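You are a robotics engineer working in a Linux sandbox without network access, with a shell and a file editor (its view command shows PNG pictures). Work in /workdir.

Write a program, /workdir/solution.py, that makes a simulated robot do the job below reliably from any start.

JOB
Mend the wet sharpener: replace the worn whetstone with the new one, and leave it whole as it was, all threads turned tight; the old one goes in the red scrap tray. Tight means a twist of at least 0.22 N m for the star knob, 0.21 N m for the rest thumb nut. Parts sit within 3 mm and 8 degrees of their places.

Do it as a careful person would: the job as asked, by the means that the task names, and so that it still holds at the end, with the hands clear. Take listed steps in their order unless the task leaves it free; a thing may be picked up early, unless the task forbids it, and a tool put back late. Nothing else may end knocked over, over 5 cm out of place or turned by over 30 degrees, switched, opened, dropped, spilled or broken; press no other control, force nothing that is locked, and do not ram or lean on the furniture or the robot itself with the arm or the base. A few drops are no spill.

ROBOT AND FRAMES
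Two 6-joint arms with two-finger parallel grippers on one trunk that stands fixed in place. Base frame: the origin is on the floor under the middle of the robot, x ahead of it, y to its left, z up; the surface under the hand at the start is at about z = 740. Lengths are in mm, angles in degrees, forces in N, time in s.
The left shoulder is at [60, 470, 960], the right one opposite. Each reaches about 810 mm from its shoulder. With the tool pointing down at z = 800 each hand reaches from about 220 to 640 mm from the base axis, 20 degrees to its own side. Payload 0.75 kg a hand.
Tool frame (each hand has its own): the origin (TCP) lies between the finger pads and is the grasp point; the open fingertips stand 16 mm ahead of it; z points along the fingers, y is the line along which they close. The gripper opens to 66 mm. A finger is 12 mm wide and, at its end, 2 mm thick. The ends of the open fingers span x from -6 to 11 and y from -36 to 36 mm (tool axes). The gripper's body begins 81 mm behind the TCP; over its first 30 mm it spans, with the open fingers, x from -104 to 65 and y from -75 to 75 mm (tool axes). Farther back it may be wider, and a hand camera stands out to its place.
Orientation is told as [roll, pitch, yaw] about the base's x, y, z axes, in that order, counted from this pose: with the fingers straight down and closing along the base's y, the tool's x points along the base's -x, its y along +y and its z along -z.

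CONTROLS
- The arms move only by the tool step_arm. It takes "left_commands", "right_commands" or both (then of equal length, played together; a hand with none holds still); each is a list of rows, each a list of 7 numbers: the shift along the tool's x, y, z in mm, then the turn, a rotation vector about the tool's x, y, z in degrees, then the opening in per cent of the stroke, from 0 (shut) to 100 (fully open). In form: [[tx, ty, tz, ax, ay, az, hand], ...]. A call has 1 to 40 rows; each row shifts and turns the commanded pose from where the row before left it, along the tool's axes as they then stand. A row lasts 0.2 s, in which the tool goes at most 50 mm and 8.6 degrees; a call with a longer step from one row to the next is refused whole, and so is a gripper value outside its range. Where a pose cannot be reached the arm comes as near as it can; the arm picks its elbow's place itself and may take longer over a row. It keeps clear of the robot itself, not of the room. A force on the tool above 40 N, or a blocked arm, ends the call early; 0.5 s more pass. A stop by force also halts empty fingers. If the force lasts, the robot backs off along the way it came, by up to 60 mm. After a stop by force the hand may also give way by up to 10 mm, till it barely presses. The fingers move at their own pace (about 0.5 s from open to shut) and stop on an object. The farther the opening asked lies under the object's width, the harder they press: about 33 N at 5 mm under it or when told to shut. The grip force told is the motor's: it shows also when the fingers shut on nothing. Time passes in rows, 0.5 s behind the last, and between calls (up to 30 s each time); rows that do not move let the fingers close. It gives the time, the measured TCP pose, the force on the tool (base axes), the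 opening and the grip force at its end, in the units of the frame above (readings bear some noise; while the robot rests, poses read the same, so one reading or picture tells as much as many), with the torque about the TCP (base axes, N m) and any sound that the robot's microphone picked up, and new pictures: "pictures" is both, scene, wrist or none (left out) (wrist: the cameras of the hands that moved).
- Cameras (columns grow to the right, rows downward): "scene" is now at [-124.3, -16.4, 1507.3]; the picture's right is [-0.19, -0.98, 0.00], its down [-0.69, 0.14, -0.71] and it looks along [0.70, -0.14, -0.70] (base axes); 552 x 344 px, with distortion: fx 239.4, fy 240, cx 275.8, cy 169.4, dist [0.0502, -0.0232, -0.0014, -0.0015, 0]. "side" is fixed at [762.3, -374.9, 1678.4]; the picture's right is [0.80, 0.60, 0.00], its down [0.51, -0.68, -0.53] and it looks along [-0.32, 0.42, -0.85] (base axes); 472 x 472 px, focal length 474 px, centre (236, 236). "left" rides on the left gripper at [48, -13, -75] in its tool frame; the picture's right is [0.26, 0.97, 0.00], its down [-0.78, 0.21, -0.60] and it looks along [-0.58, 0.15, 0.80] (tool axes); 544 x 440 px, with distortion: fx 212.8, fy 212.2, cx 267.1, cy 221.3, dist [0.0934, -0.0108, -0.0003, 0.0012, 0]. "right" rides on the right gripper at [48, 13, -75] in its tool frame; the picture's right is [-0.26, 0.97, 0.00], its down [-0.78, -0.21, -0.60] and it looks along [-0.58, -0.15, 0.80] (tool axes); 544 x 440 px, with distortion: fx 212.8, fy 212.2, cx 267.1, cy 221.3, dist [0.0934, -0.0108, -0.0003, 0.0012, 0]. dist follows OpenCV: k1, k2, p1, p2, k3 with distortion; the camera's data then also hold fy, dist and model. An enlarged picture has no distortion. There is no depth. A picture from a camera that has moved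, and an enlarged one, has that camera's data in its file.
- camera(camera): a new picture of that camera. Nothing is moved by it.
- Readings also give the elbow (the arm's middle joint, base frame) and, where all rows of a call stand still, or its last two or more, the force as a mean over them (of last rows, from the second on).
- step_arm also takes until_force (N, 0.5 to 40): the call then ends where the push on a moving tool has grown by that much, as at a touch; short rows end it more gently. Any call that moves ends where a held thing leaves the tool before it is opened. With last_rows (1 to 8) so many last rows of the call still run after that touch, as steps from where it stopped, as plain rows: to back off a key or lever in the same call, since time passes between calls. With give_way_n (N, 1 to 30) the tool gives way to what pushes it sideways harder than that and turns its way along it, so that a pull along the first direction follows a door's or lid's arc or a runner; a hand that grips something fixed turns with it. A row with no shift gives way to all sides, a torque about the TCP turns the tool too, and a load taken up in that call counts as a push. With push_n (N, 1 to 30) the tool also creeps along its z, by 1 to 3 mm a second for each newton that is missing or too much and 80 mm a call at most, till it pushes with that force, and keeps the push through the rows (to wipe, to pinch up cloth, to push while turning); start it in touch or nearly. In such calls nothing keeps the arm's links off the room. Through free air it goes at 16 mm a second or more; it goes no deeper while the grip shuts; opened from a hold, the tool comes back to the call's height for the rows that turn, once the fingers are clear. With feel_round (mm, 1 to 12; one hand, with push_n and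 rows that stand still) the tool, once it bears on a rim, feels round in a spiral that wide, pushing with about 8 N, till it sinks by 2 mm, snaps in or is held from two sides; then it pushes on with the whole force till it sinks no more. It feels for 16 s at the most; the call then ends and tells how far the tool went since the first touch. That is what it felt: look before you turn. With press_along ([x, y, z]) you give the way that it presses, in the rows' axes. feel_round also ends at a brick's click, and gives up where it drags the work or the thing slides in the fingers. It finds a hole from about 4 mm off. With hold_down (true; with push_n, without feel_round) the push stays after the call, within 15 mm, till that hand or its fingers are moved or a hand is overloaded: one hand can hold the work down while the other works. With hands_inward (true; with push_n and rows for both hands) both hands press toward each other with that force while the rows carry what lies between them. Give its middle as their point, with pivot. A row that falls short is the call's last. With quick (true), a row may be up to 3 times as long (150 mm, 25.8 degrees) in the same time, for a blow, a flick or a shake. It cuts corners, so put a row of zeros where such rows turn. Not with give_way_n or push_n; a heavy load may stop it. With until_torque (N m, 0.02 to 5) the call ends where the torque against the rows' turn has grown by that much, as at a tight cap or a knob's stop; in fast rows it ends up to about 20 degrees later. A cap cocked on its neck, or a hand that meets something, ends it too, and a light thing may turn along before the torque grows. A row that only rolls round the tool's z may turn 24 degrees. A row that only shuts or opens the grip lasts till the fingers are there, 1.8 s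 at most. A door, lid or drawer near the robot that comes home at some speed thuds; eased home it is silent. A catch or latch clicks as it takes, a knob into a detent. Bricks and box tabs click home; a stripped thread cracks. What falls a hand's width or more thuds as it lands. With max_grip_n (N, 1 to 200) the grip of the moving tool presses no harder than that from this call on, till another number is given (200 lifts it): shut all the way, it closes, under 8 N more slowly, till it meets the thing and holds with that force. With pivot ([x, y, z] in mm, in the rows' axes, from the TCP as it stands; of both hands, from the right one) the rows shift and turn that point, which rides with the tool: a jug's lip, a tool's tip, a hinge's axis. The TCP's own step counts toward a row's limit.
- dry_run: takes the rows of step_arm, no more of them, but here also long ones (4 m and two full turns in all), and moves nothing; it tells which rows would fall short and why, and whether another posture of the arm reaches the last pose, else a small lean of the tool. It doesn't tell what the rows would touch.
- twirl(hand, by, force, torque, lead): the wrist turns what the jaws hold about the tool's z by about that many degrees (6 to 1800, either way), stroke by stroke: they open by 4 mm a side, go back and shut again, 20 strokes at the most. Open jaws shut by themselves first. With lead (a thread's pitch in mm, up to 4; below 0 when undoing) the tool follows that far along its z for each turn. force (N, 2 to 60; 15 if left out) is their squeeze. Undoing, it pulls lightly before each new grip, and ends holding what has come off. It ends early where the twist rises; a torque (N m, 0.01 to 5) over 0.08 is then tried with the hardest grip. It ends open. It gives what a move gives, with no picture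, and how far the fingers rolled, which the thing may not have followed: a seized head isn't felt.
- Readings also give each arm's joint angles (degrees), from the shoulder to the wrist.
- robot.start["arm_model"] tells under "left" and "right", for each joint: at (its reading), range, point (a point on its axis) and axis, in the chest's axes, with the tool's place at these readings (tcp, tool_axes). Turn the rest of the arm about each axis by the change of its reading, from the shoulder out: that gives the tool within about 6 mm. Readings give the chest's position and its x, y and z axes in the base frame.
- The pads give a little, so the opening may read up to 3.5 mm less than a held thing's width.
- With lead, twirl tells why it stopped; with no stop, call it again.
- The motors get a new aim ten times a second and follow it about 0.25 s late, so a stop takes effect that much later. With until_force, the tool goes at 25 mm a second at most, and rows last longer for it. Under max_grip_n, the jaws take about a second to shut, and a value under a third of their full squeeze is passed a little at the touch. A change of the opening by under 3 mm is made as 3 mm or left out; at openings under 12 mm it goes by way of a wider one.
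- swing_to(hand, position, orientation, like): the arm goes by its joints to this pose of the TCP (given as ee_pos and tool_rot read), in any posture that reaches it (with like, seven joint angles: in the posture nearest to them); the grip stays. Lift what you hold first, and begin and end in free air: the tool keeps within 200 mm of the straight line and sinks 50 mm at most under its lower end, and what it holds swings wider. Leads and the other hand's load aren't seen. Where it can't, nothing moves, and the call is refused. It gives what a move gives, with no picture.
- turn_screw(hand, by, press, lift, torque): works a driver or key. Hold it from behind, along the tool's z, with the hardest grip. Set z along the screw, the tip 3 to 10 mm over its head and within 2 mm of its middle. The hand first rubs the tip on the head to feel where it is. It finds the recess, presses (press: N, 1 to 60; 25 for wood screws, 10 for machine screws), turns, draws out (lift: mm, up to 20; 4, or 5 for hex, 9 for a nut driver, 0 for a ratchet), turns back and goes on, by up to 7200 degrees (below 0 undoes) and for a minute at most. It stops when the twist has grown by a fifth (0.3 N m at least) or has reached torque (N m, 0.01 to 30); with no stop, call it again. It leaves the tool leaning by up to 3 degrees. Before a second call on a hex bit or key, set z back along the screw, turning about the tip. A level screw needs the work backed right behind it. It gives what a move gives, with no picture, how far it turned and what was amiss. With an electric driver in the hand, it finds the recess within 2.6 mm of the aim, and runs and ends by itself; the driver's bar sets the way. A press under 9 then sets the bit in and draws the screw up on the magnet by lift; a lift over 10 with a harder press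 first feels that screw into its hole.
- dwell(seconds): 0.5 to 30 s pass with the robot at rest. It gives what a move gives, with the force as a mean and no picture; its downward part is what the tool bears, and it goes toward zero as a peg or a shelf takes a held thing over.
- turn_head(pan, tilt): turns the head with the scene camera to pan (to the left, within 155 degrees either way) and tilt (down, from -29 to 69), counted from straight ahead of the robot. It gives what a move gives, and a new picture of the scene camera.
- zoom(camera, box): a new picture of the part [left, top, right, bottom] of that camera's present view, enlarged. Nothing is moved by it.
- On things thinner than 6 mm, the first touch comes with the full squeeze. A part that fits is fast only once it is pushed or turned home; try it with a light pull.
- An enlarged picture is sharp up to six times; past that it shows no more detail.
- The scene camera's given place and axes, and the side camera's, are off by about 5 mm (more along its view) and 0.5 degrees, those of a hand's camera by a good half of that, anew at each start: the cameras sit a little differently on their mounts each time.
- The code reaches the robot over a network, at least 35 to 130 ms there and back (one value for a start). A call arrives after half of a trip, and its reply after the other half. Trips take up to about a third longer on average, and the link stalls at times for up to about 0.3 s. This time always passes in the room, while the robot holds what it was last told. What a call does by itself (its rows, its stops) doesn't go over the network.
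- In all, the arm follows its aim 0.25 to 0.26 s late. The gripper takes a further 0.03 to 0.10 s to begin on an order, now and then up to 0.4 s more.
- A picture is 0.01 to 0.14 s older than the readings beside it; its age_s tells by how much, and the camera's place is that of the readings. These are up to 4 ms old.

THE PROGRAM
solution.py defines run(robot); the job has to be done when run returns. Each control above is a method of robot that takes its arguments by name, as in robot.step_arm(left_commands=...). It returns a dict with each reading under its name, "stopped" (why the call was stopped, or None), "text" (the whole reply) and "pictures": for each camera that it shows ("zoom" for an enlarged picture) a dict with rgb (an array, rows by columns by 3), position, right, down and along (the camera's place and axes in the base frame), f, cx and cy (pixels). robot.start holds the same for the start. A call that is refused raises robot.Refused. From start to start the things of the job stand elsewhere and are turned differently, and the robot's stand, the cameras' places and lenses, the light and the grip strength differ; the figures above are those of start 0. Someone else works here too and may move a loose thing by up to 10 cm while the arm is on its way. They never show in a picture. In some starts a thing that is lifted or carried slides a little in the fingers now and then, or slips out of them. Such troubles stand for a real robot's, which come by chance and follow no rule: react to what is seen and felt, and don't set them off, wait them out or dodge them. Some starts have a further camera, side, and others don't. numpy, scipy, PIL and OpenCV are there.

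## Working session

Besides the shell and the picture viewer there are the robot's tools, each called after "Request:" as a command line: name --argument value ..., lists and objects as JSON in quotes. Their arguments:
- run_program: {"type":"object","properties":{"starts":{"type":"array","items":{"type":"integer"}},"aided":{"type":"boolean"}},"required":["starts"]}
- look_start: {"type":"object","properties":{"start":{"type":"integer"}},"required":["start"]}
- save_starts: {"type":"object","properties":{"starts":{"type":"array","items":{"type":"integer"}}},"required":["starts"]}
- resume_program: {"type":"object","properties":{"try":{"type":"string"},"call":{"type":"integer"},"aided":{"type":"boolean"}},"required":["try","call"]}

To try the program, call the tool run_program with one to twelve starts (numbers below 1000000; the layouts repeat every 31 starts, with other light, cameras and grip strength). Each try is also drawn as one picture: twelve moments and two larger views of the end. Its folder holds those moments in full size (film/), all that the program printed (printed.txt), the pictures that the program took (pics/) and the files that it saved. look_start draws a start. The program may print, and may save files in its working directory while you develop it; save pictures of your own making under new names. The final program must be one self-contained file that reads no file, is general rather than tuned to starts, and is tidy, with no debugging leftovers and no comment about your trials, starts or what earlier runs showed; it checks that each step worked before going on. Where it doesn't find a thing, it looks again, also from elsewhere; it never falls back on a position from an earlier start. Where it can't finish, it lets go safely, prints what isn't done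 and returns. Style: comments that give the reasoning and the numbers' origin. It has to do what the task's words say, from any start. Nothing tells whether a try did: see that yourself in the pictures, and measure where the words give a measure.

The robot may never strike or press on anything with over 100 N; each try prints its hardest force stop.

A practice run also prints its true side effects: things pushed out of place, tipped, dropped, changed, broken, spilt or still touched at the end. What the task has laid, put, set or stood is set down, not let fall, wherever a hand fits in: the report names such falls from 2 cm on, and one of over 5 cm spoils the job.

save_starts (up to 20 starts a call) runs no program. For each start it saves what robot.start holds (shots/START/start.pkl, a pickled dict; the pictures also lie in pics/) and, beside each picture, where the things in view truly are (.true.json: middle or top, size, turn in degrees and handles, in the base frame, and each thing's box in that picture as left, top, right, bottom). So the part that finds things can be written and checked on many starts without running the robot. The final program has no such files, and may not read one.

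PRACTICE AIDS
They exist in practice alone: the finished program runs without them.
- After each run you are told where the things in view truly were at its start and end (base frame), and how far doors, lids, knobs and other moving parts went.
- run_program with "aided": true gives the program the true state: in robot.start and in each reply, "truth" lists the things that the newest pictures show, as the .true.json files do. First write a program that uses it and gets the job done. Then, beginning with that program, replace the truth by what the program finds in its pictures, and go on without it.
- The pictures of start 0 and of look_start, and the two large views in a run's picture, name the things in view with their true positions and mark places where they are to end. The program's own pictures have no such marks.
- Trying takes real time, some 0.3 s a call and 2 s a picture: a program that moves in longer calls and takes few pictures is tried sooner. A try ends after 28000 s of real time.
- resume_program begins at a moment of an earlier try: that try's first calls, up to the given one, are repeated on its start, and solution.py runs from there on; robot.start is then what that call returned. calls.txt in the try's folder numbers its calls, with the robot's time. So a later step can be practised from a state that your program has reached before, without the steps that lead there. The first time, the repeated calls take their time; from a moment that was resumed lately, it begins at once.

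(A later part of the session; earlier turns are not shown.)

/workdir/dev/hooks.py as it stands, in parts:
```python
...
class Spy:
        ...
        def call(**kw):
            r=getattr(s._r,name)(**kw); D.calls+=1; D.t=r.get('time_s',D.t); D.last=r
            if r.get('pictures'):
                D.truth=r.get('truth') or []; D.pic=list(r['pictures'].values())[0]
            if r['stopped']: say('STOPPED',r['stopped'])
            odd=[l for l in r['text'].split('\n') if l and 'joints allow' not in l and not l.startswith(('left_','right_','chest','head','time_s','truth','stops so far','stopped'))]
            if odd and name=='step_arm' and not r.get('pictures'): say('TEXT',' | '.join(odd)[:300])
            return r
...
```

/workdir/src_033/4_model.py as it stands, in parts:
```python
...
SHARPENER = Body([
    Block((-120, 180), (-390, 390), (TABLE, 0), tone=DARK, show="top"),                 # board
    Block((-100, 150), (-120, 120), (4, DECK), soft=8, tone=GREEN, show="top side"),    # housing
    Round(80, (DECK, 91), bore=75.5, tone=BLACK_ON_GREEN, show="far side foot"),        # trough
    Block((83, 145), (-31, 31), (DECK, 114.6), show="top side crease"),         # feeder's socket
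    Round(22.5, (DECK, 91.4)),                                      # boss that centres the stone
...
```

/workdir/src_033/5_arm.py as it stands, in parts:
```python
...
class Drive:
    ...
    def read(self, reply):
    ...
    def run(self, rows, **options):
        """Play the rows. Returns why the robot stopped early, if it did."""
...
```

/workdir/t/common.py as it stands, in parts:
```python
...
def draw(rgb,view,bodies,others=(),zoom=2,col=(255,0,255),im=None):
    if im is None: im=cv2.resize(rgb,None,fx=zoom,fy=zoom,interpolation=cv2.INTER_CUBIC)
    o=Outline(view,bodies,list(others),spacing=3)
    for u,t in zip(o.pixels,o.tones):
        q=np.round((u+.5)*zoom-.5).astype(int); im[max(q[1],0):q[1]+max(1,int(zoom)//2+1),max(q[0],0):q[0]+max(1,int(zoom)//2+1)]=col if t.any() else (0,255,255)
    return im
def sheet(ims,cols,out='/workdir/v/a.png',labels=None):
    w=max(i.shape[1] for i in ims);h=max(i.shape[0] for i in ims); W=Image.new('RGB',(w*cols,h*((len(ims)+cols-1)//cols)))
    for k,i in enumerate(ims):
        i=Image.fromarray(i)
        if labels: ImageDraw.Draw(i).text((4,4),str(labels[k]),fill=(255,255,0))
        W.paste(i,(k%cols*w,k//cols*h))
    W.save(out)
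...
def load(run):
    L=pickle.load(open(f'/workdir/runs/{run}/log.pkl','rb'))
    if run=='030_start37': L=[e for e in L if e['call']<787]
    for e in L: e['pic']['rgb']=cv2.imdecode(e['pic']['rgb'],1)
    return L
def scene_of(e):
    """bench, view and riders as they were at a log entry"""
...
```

```bash
cd /workdir && cat > t/pics.py <<'EOF'
# pics.py RUN call... [RUN call...]: whole pictures with the believed parts drawn
exec(open('/workdir/t/inhand.py').read().split("if __name__")[0])
ims=[];lab=[]
for it in sys.argv[1:]:
    if 'start' in it: L={e['call']:e for e in load(it)}; run=it; continue
    k=min(L,key=lambda c:abs(c-int(it))); e=L[k]; b,v,Q,riders=scene_of(e)
    ims.append(draw(e['pic']['rgb'],v,[p for p in b.parts if p.pose is not None and not p.untouched and p.name!=e.get('held')],riders+[SHARPENER],zoom=1) if os.environ.get('DRAW') else e['pic']['rgb']); lab.append(f'{run[-2:]} {k}')
sheet(ims,3,labels=lab)
EOF
for s in 84 88; do echo == $s; awk '$1>=244' runs/033_start$s/dbg.txt | grep -v "look\|travel" | sed -n '/\(DROPPED tool\|left the tool\)/,$p' | cut -c1-250 | head -24; done; OMP_NUM_THREADS=1 python3 t/pics.py 033_start87 410 033_start84 274 277 033_start88 251 257 033_start85 50
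```

```text
== 84
 271 STOPPED stopped in row 6 (left hand): the held thing left the tool; the commanded pose is now the measured one
 271 !!! Trying to take off the tool rest: stopped in row 6 (left hand): the held thing left the tool; the commanded pose is now the measured one.
 276   cands tool rest cpu 8 [(24, 0.34, [22.0, 54.0, 113.0], 3), (21, 0.33, [-31.0, 48.0, 111.0], 6), (19, 0.31, [36.0, 48.0, 113.0], 2)] TRUE [([-21.0, 94.0, 96.0], 41)]
 278   cands tool rest cpu 29 [(20, 0.33, [9.0, 30.0, 109.0], 4), (15, 0.33, [-47.0, -0.0, 115.0], 0), (13, 0.27, [6.0, 214.0, 14.0], 11)] TRUE [([-21.0, 94.0, 96.0], 41)]
 279   cands tool rest cpu 30 [(21, 0.38, [-47.0, -0.0, 115.0], 0), (19, 0.31, [29.0, -34.0, 115.0], 6), (16, 0.29, [38.0, -20.0, 114.0], 2)] TRUE [([-21.0, 94.0, 96.0], 41)]
 279 !!! Trying to take off the tool rest: the tool rest is not to be seen.
 281   cands tool rest cpu 9 [(21, 0.34, [-63.0, 11.0, 106.0], 3), (17, 0.3, [-18.0, 53.0, 105.0], 4), (16, 0.31, [-16.0, 58.0, 113.0], 6)] TRUE [([-21.0, 94.0, 96.0], 41)]
 283   cands tool rest cpu 30 [(24, 0.36, [9.0, 34.0, 109.0], 5), (17, 0.3, [6.0, 214.0, 14.0], 7), (15, 0.34, [-47.0, -0.0, 115.0], 0)] TRUE [([-21.0, 94.0, 96.0], 41)]
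 284   cands tool rest cpu 29 [(20, 0.37, [-47.0, -0.0, 115.0], 0), (17, 0.29, [29.0, -35.0, 115.0], 4), (16, 0.28, [35.0, -22.0, 115.0], 4)] TRUE [([-21.0, 94.0, 96.0], 41)]
 284 !!! Trying to take off the tool rest: the tool rest is not to be seen.
 286   cands tool rest cpu 9 [(30, 0.42, [-23.0, 76.0, 104.0], 3), (11, 0.32, [88.0, 26.0, 141.0], 3), (11, 0.25, [83.0, 80.0, 91.0], 2)] TRUE [([-21.0, 94.0, 96.0], 41)]
 288   cands tool rest cpu 33 [(19, 0.32, [9.0, 30.0, 109.0], 4), (16, 0.35, [-47.0, -0.0, 116.0], 0), (16, 0.29, [6.0, 214.0, 14.0], 10)] TRUE [([-21.0, 94.0, 96.0], 41)]
 289   cands tool rest cpu 34 [(22, 0.39, [-47.0, -0.0, 115.0], 0), (18, 0.3, [29.0, -35.0, 115.0], 4), (14, 0.27, [35.0, -22.0, 115.0], 3)] TRUE [([-21.0, 94.0, 96.0], 41)]
 289 !!! Trying to take off the tool rest: the tool rest is not to be seen.
 291   cands tool rest cpu 9 [(25, 0.36, [42.0, 66.0, 106.0], 1), (25, 0.35, [28.0, 55.0, 114.0], 6), (23, 0.35, [91.0, 14.0, 141.0], 4)] TRUE [([-21.0, 94.0, 96.0], 41)]
 293   cands tool rest cpu 28 [(22, 0.34, [9.0, 30.0, 109.0], 4), (18, 0.31, [6.0, 214.0, 14.0], 7), (14, 0.33, [-47.0, -0.0, 116.0], 0)] TRUE [([-21.0, 94.0, 96.0], 41)]
 294   cands tool rest cpu 34 [(20, 0.37, [-47.0, -0.0, 115.0], 0), (19, 0.31, [29.0, -34.0, 114.0], 7), (15, 0.28, [35.0, -22.0, 115.0], 4)] TRUE [([-21.0, 94.0, 96.0], 41)]
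 294 !!! Trying to take off the tool rest: the tool rest is not to be seen.
 296   cands tool rest cpu 11 [(81, 0.67, [-23.0, 92.0, 93.0], 9), (32, 0.47, [9.0, 52.0, 105.0], 2), (27, 0.4, [47.0, 22.0, 106.0], 4)] TRUE [([-21.0, 94.0, 96.0], 41)]
 298   cands tool rest cpu 4 [(90, 0.68, [-21.0, 93.0, 93.0], 12), (90, 0.69, [-20.0, 90.0, 87.0], 8), (86, 0.66, [-23.0, 98.0, 103.0], 15)] TRUE [([-21.0, 94.0, 96.0], 41)]
 298   UNSEEN tool rest 0.68 132 [-20.76  93.3   93.  ] err [1.5 0.8 6.6] yaw -42.0/-41.0 tilt 11.6/41 BAD
 300   cands tool rest cpu 27 [(16, 0.28, [9.0, 32.0, 109.0], 2), (16, 0.29, [5.0, 214.0, 15.0], 6), (15, 0.34, [-47.0, -0.0, 115.0], 0)] TRUE [([-21.0, 94.0, 96.0], 41)]
 301   cands tool rest cpu 32 [(20, 0.37, [-47.0, -0.0, 115.0], 0), (18, 0.3, [29.0, -34.0, 115.0], 7), (15, 0.28, [35.0, -22.0, 115.0], 3)] TRUE [([-21.0, 94.0, 96.0], 41)]
 301   seen tool rest 0.68 132 [-20.76  93.3   93.  ] err [1.5 0.8 6.6] yaw -42.0/-41.0 tilt 11.6/41 BAD
== 88
 246 DROPPED tool rest [ -10.74 -167.17  192.55] 7 12
 248 !!! Trying to take off the tool rest: forced drop.
 254   cands tool rest cpu 9 [(15, 0.51, [90.0, -75.0, 91.0], 4), (11, 0.24, [-15.0, -211.0, 25.0], 5), (11, 0.36, [-96.0, -54.0, 91.0], 2)] TRUE [([-5.0, -168.0, 62.0], 26)]
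 256   cands tool rest cpu 4 [(19, 0.32, [105.0, -61.0, 93.0], 11), (17, 0.28, [86.0, -81.0, 131.0], 19), (14, 0.28, [83.0, -60.0, 88.0], 7)] TRUE [([-5.0, -168.0, 62.0], 26)]
 256   UNSEEN tool rest 0.32 60 [104.82 -61.41  93.08] err [111.7 107.   40.6] yaw -93.0/2.0 tilt 11.1/26 BAD
 258   cands tool rest cpu 29 [(19, 0.32, [35.0, 20.0, 115.0], 4), (15, 0.36, [-47.0, 0.0, 115.0], 0), (11, 0.25, [135.0, 82.0, 105.0], 1)] TRUE [([-5.0, -168.0, 62.0], 26)]
 259   cands tool rest cpu 27 [(28, 0.38, [39.0, -44.0, 115.0], 2), (23, 0.35, [28.0, -31.0, 115.0], 6), (21, 0.36, [-32.0, -200.0, 23.0], 4)] TRUE [([-5.0, -168.0, 62.0], 26)]
 259   UNSEEN tool rest 0.32 60 [104.82 -61.41  93.08] err [111.7 107.   40.6] yaw -93.0/2.0 tilt 11.1/26 BAD
 259 !!! Trying to take off the tool rest: the tool rest is not to be seen.
 262   cands tool rest cpu 11 [(16, 0.32, [82.0, -108.0, 73.0], 5), (10, 0.25, [65.0, -194.0, 21.0], 5), (10, 0.27, [21.0, -73.0, 113.0], 2)] TRUE [([-5.0, -168.0, 62.0], 26)]
 264   cands tool rest cpu 35 [(17, 0.3, [36.0, 20.0, 115.0], 3), (17, 0.38, [-47.0, 0.0, 113.0], 0), (11, 0.25, [136.0, 82.0, 105.0], 1)] TRUE [([-5.0, -168.0, 62.0], 26)]
 265   cands tool rest cpu 27 [(22, 0.34, [28.0, -31.0, 114.0], 5), (21, 0.36, [-32.0, -200.0, 23.0], 4), (21, 0.39, [-47.0, -0.0, 114.0], 0)] TRUE [([-5.0, -168.0, 62.0], 26)]
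 265 !!! Trying to take off the tool rest: the tool rest is not to be seen.
 268   cands tool rest cpu 11 [(12, 0.25, [-99.0, -123.0, 73.0], 1), (10, 0.23, [-48.0, -99.0, 113.0], 1), (9, 0.28, [84.0, -61.0, 91.0], 1)] TRUE [([-5.0, -168.0, 62.0], 26)]
 270   cands tool rest cpu 35 [(18, 0.31, [35.0, 20.0, 115.0], 3), (16, 0.37, [-47.0, 0.0, 115.0], 0), (12, 0.26, [135.0, 82.0, 105.0], 1)] TRUE [([-5.0, -168.0, 62.0], 26)]
 271   cands tool rest cpu 31 [(25, 0.36, [28.0, -31.0, 114.0], 6), (21, 0.39, [-47.0, -0.0, 114.0], 0), (20, 0.36, [-32.0, -200.0, 23.0], 5)] TRUE [([-5.0, -168.0, 62.0], 26)]
 271 !!! Trying to take off the tool rest: the tool rest is not to be seen.
 274   cands tool rest cpu 11 [(14, 0.3, [-9.0, -213.0, 23.0], 2), (11, 0.34, [-96.0, -48.0, 91.0], 2), (7, 0.24, [-117.0, -176.0, 17.0], 3)] TRUE [([-5.0, -168.0, 62.0], 26)]
 276   cands tool rest cpu 36 [(19, 0.31, [36.0, 20.0, 115.0], 4), (17, 0.39, [-47.0, 0.0, 114.0], 0), (10, 0.24, [135.0, 82.0, 105.0], 2)] TRUE [([-5.0, -168.0, 62.0], 26)]
 277   cands tool rest cpu 35 [(29, 0.38, [39.0, -44.0, 115.0], 3), (25, 0.36, [28.0, -31.0, 114.0], 5), (24, 0.39, [-32.0, -200.0, 23.0], 5)] TRUE [([-5.0, -168.0, 62.0], 26)]
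 277 !!! Trying to take off the tool rest: the tool rest is not to be seen.
 280   cands tool rest cpu 12 [(25, 0.36, [2.0, -95.0, 104.0], 6), (21, 0.38, [-48.0, -86.0, 127.0], 1), (18, 0.31, [-73.0, -106.0, 75.0], 1)] TRUE [([-5.0, -168.0, 62.0], 26)]
 282   cands tool rest cpu 36 [(19, 0.32, [35.0, 20.0, 115.0], 3), (14, 0.35, [-47.0, 0.0, 115.0], 0), (12, 0.26, [136.0, 82.0, 105.0], 2)] TRUE [([-5.0, -168.0, 62.0], 26)]
 283   cands tool rest cpu 30 [(30, 0.39, [39.0, -44.0, 115.0], 2), (24, 0.35, [28.0, -31.0, 114.0], 5), (23, 0.38, [-32.0, -200.0, 23.0], 5)] TRUE [([-5.0, -168.0, 62.0], 26)]
```

View /workdir/v/a.png

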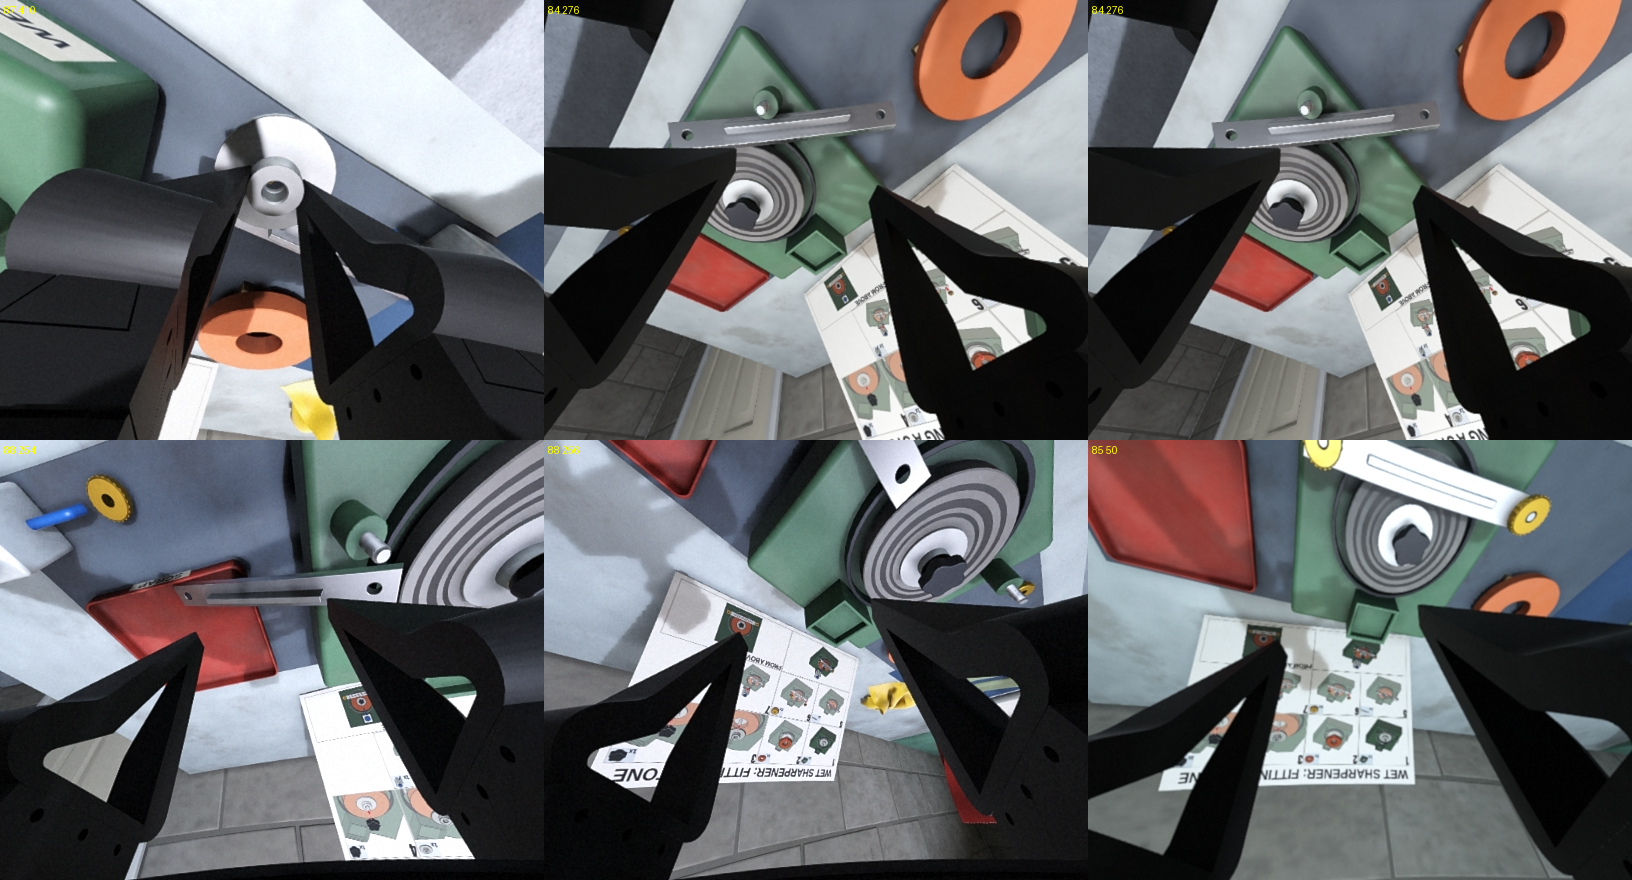

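```bash
cd /workdir; ls; wc -l src/*; cat build.sh; ls runs | tail -30
```

```text
__pycache__
build.sh
dbg.txt
dev
mk.sh
mont.py
pics
runs
sheet.py
shots
solution.py
src
src_031
src_032
src_033
start0
summ.py
t
v
  144 src/1_geometry.py
  248 src/2_shapes.py
  223 src/3_vision.py
  224 src/4_model.py
  185 src/5_arm.py
  252 src/6_hand.py
  225 src/7_bench.py
  448 src/8_job.py
 1949 total
#!/bin/bash
# ./build.sh [dev files] : final program, plus optional debug hooks
cat src/[1-8]_*.py "$@" > solution.py
031_start59
031_start60
031_start61
031_start62
031_start63
031_start64
032_start65
032_start66
032_start67
032_start68
032_start69
032_start70
032_start71
032_start72
032_start73
032_start74
032_start75
032_start76
033_start77
033_start78
033_start79
033_start80
033_start81
033_start82
033_start83
033_start84
033_start85
033_start86
033_start87
033_start88
```

```bash
cd /workdir; cat src/1_*.py src/2_*.py
```

```text
"""Replace the worn whetstone of the wet sharpener with the new one.

The sharpener comes apart from the top: drip feeder, two thumb nuts, tool rest, star knob and
flange are laid on its board, the worn stone goes into the tray, and the new stone and the other
parts go back in reverse order, as the leaflet shows.

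The fits leave one or two millimetres, and the arms' readings are off by far more than that. So
all places come from the cameras: outline models of the sharpener and its parts are matched to the
edges in the pictures. The match of the sharpener calibrates the hand that took the picture; the
match of a part tells where it lies, or how it sits between the fingers.

Lengths are in mm, angles in degrees, forces in N and torques in N m. A pose is a 4 x 4 matrix,
and is given in the sharpener's frame unless said otherwise: the origin lies on the board's top
under the spindle, x points to the drip feeder, y to the left and z up.
"""
from collections import namedtuple
from functools import lru_cache
from itertools import islice, product

import cv2
import numpy as np
from scipy.linalg import block_diag
from scipy.spatial import ConvexHull


class Trouble(Exception):
    """A step went wrong in a way that a fresh attempt may put right."""


class GiveUp(Exception):
    """The job cannot be carried on."""


# ------------------------------------------------------------------------------------- geometry

EX, EY, EZ = np.eye(3)
ORIGIN = np.zeros(3)
DOWN = np.diag([-1.0, 1.0, -1.0])       # the tool's axes at roll, pitch and yaw zero


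def length(v):
    return np.linalg.norm(v, axis=-1)


def unit(v):
    v = np.asarray(v, float)
    return v / np.maximum(length(v), 1e-9)[..., None]


def turn(vector):
    """The rotation matrix of a rotation vector."""
    return cv2.Rodrigues(np.radians(np.asarray(vector, float)))[0]


def turn_vector(R):
    """The rotation vector of a rotation matrix."""
    skew = np.array([R[2, 1] - R[1, 2], R[0, 2] - R[2, 0], R[1, 0] - R[0, 1]]) / 2
    return unit(skew) * np.degrees(np.arctan2(length(skew), (np.trace(R) - 1) / 2))


def frame(R=np.eye(3), place=ORIGIN):
    T = np.eye(4)
    T[:3, :3], T[:3, 3] = R, place
    return T


def at(x=0, y=0, z=0, yaw=0):
    """The pose of an upright thing."""
    return frame(turn(yaw * EZ), (x, y, z))


def down(place, yaw=0, pitch=0):
    """The pose of a tool that points down; pitch leans the hand to its camera's side."""
    return frame(turn(yaw * EZ) @ turn(-pitch * EY) @ DOWN, place)


def up(T, by):
    return at(z=by) @ T


def inverse(T):
    return frame(T[:3, :3].T, -T[:3, :3].T @ T[:3, 3])


def apply(T, points):
    return np.asarray(points, float) @ T[:3, :3].T + T[:3, 3]


def shifted(T, change, pivot):
    """T, shifted by change[:3] and turned about the pivot by change[3:]."""
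    R = turn(change[3:])
    return frame(R, pivot + change[:3] - R @ pivot) @ T


def offset(T, reference, point=ORIGIN):
    """The shift (of a point that rides with the pose) and the turn from the reference to T."""
    return np.r_[apply(T, point) - apply(reference, point),
                 turn_vector(T[:3, :3] @ reference[:3, :3].T)]


def heading(v):
    return np.degrees(np.arctan2(v[1], v[0]))


def upright(T):
    return at(*T[:3, 3], heading(T[:, 0]))


def tilt(T):
    return np.degrees(np.arccos(min(1.0, abs(T[2, 2]))))


def toppled(T):
    return T[2, 2] < 0.75       # by more than about 40 degrees


def first(items):
    return items[0]


def spaced(low, high, step):
    """Even steps, none longer than step, from low to high."""
    return np.linspace(low, high, int(np.ceil(abs(high - low) / step)) + 1)


def eased(count):
    """Shares of a way, slow at both ends, with no step longer than one in count."""
    return (1 - np.cos(np.linspace(0, np.pi, int(count * np.pi / 2) + 2)[1:])) / 2


def lattice(*axes):
    return np.stack(np.meshgrid(*axes, indexing="ij"), -1).reshape(-1, len(axes))


def variances(*spreads):
    return np.diag(np.square(np.hstack(spreads).astype(float)))


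def kalman(state, covariance, slope, residual, noise):
    """A state and its covariance after a measurement that differs by residual."""
    gain = covariance @ slope.T @ np.linalg.inv(slope @ covariance @ slope.T + noise)
    return state + gain @ residual, covariance - gain @ slope @ covariance


# --------------------------------------------------------------------------------------- shapes
# A shape tells which of its edges face an eye, which lines of sight it blocks and which ground it
# covers. Edges are rows of 12 numbers: a point, the edge's direction, the outward direction and
# a tone, which is how the shape's colour differs from its background's (a direction in Lab).
# Going by colour differences rather than colours makes the match indifferent to light and cast.

ANY = (0, 0, 0)
DARK, BRIGHT = (-1, 0, 0), (1, 0, 0)
GREEN, BLUE, RED = (0, -1, 0), (0, 0, -1), (0, 0.9, 0.45)
ORANGE, BRASS = (0.1, 0.7, 0.7), (0.3, 0, 0.95)
BLACK_ON_GREEN = (-0.7, 0.7, 0)


def edge_rows(points, along, outward, tone, keep=slice(None)):
    columns = [np.broadcast_to(c, points.shape) for c in (points, along, outward, tone)]
    return np.hstack(columns)[keep]


def straight_edge(a, b, outward, tone, step):
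    count = max(4, int(length(b - a) / step))
    shares = (np.arange(count) + 0.5) / count
    return edge_rows(a + shares[:, None] * (b - a), unit(b - a), outward, tone)


def compass(radius, step):
    """Angles round a circle, about step apart on it, and the outward direction at each."""
    count = max(15, int(2 * np.pi * radius / step))
    angles = (np.arange(count) + 0.5) * 2 * np.pi / count
    return angles, np.stack([np.cos(angles), np.sin(angles), np.zeros(count)], 1)


def slab_span(eye, sights, low, high):
    """The shares of the lines of sight at which they enter and leave the range low to high."""
    sights = np.where(np.abs(sights) < 1e-9, 1e-9, sights)
    a, b = (low - eye) / sights, (high - eye) / sights
    return np.minimum(a, b), np.maximum(a, b)


def tube_span(eye, sights, radius):
    """As slab_span, for an endless tube round the z axis."""
    square = length(sights[:, :2]) ** 2 + 1e-12
    middle = -(sights[:, :2] @ eye[:2]) / square
    room = middle ** 2 - (eye[:2] @ eye[:2] - radius ** 2) / square
    half = np.sqrt(np.maximum(room, 0))
    return np.where(room > 0, middle - half, 9.0), np.where(room > 0, middle + half, -9.0)


class Round:
    """A cylinder or ring round z. show names the edges that are sharp enough to match: the rims
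    top, base, bore and floor (the bore's lower end), and far, foot and side, which are the top,
    the base and the wall only where they are on the outline."""

    def __init__(self, radius, z, place=(0, 0), bore=0, tone=ANY, show=""):
        self.radius, self.bore, self.tone, self.show = radius, bore, tone, show.split()
        self.bottom, self.top = z
        self.axis = np.array([*place, 0.0])
        self.middle = self.axis + self.top * EZ

    def edges(self, eye, step):
        eye = eye - self.axis
        for name in self.show:
            if name == "side":
                yield from self.sides(eye, step)
                continue
            radius, sign = (self.bore, -1) if name in ("bore", "floor") else (self.radius, 1)
            _, out = compass(radius, step)
            yield self.rim(eye, name, radius * out, sign * out)

    def rim(self, eye, name, ring, normals):
        """A rim is on the outline where either its wall or its face is turned to the eye."""
        z, face = (self.bottom, -EZ) if name in ("base", "foot", "floor") else (self.top, EZ)
        points = ring + z * EZ
        outlined = ((normals * (eye - points)).sum(1) > 0) != ((eye - points) @ face > 0)
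        return edge_rows(self.axis + points, np.cross(EZ, normals), normals + face,
                         np.outer(outlined, self.tone), outlined | (name not in ("far", "foot")))

    def sides(self, eye, step):
        distance = length(eye[:2])
        if distance > 1.3 * self.radius:
            for sign in (-1, 1):
                angle = np.arctan2(eye[1], eye[0]) + sign * np.arccos(self.radius / distance)
                out = np.array([np.cos(angle), np.sin(angle), 0])
                foot = self.axis + self.radius * out
                yield straight_edge(foot + (self.bottom + 0.5) * EZ, foot + (self.top - 0.5) * EZ,
                                    out, self.tone, step)

    def hides(self, eye, sights, grow):
        eye = eye - self.axis
        a, b = slab_span(eye[2], sights[:, 2], self.bottom - grow, self.top + grow)
        c, d = tube_span(eye, sights, self.radius + grow)
        enter, leave = np.maximum(np.maximum(a, c), 0), np.minimum(np.minimum(b, d), 1)
        if not self.bore:
            return enter < leave
        c, d = tube_span(eye, sights, self.bore - grow)
        return (enter < leave) & ((enter < c) | (d < leave))

    def covers(self, points):
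        distance = np.hypot(points[:, 0] - self.axis[0], points[:, 1] - self.axis[1])
        return (distance <= self.radius) & (distance >= self.bore)


class Star(Round):
    """A prism whose radius swells five times round by the height of its lobes."""

    def __init__(self, radius, lobe, z, tone):
        super().__init__(radius, z, tone=tone)
        self.lobe = lobe

    def edges(self, eye, step):
        angles, out = compass(self.radius, step)
        radius = (self.radius + self.lobe * np.cos(5 * angles))[:, None]
        swell = (-5 * self.lobe * np.sin(5 * angles))[:, None]
        ring, normals = radius * out, unit(radius * out - swell * np.cross(EZ, out))
        for name in ("far", "foot"):
            yield self.rim(eye, name, ring, normals)
        facing = (normals * (eye - ring)).sum(1)
        for k in np.flatnonzero(facing * np.roll(facing, 1) < 0):       # where the wall turns away
            k -= abs(facing[k - 1]) < abs(facing[k])
            yield straight_edge(ring[k] + self.bottom * EZ, ring[k] + self.top * EZ, normals[k],
                                self.tone, step)

    def hides(self, eye, sights, grow):
        # The shape's own edges (grow < 0) can only be hidden by its core.
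        core = Round(self.radius + np.sign(grow) * self.lobe, (self.bottom, self.top))
        return core.hides(eye, sights, grow)


class Spot:
    """A flat round patch that differs in tone from what surrounds it."""

    def __init__(self, radius, z, tone, place=(0, 0)):
        self.radius, self.tone, self.middle = radius, tone, np.array([*place, z])
        self.bottom = self.top = z

    def edges(self, eye, step):
        _, out = compass(self.radius, step)
        yield edge_rows(self.middle + self.radius * out, np.cross(EZ, out), out, self.tone)

    def hides(self, eye, sights, grow):
        return np.zeros(len(sights), bool)

    def covers(self, points):
        return np.zeros(len(points), bool)


class Block:
    """A box with edges rounded by soft; with a wall, it is open at the top. show names the edges to
    match: top, side and foot on the outline, and with crease also between two faces in view."""

    def __init__(self, x, y, z, soft=0, wall=np.inf, tone=ANY, show=""):
        self.low, self.high = np.array([x, y, z], float).T
        self.soft, self.wall, self.tone, self.show = soft, wall, tone, show.split()
        self.middle, (self.bottom, self.top) = (self.low + self.high) / 2, z

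    def edges(self, eye, step):
        half = (self.high - self.low) / 2 - self.soft
        for axis in range(3):
            along, across, over = np.roll(np.eye(3), -axis, 0)
            for u, v in ((a * across, b * over) for a in (-1, 1) for b in (-1, 1)):
                if ("foot", "side", "top")[int((u + v)[2]) + 1] in self.show:
                    middle, run = self.middle + (u + v) * half, along * half
                    for normal, outward, tone in self.rims(eye - middle, u, v):
                        rim = middle + self.soft * normal
                        yield straight_edge(rim - run, rim + run, outward, tone, step)

    def rims(self, eye, u, v):
        """How the rounded edge between the faces that look along u and v shows to the eye."""
        a, b = eye @ u, eye @ v
        if min(a, b) > self.soft:
            if "crease" in self.show:
                yield unit(u + v), u, ANY
            return
        graze = np.arccos(min(1.0, self.soft / max(np.hypot(a, b), 1e-9)))
        for angle in (np.arctan2(b, a) - graze, np.arctan2(b, a) + graze):
            if np.cos(angle) > 0 and np.sin(angle) > 0:
                normal = np.cos(angle) * u + np.sin(angle) * v
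                yield normal, normal, self.tone

    def hides(self, eye, sights, grow):
        inset = 0.42 * self.soft - grow         # 1 - 1 / sqrt(3): inside the rounded corners
        enter, leave = slab_span(eye, sights, self.low + inset, self.high - inset)
        enter, leave = np.maximum(enter.max(1), 0), leave.min(1)
        # An open box hides only what lies beyond it.
        return (enter < np.minimum(leave, 1)) & (np.isinf(self.wall) | (leave < 1))

    def covers(self, points):
        depth = np.minimum(points[:, :2] - self.low[:2], self.high[:2] - points[:, :2]).min(1)
        return (depth >= 0) & (depth <= self.wall)


class Hull:
    """A dark convex body, with some lines on it to match."""

    def __init__(self, corners, lines=()):
        self.middle, self.lines = np.mean(corners, 0), lines
        self.planes = ConvexHull(corners).equations

    def edges(self, eye, step):
        for a, b in self.lines:
            normal = unit(np.cross(b - a, eye - a))
            yield straight_edge(a, b, normal * np.sign(normal @ (a - self.middle)), DARK, step)

    def hides(self, eye, sights, grow):
        height = self.planes[:, :3] @ eye + self.planes[:, 3] - grow
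        slope = sights @ self.planes[:, :3].T
        crossing = -height / np.where(np.abs(slope) < 1e-9, 1e-9, slope)
        return np.where(slope < 0, crossing, 0).max(1) < np.where(slope >= 0, crossing, 1).min(1)


class Body:
    """Shapes that move as one."""

    def __init__(self, shapes, pose=np.eye(4)):
        self.shapes, self.pose = shapes, pose

    def moved(self, move):
        return Body(self.shapes, move @ self.pose)


class Relief:
    """A map of how high things stand on and round the board. The hands always come straight
    from above, so a hand that clears this map also has a free way there and back."""

    CELL = 2.0
    X, Y = spaced(-300, 400, CELL), spaced(-640, 640, CELL)

    def __init__(self, bodies, margin):
        """Everything counts as wider by the margin."""
        maps = [self.chart(tuple(b.shapes), *b.pose[:3, 3], heading(b.pose[:, 0])) for b in bodies]
        size = 2 * int(round(margin / self.CELL)) + 1
        disc = cv2.getStructuringElement(cv2.MORPH_ELLIPSE, (size, size))
        self.heights = cv2.dilate(np.max(maps, 0), disc)

    @staticmethod
    @lru_cache(32)
    def chart(shapes, x, y, z, yaw):
        local = apply(inverse(at(x, y, 0, yaw)), lattice(Relief.X, Relief.Y, [0]))
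        tops = [np.where(shape.covers(local), shape.top + z, TABLE) for shape in shapes]
        return np.float32(np.max(tops, 0)).reshape(len(Relief.X), len(Relief.Y))

    def under(self, points):
        cells = np.rint((points[:, :2] - (self.X[0], self.Y[0])) / self.CELL).astype(int)
        return self.heights[tuple(np.clip(cells, 0, np.subtract(self.heights.shape, 1)).T)]

    def clearance(self, points):
        return (points[:, 2] - self.under(points)).min()
```

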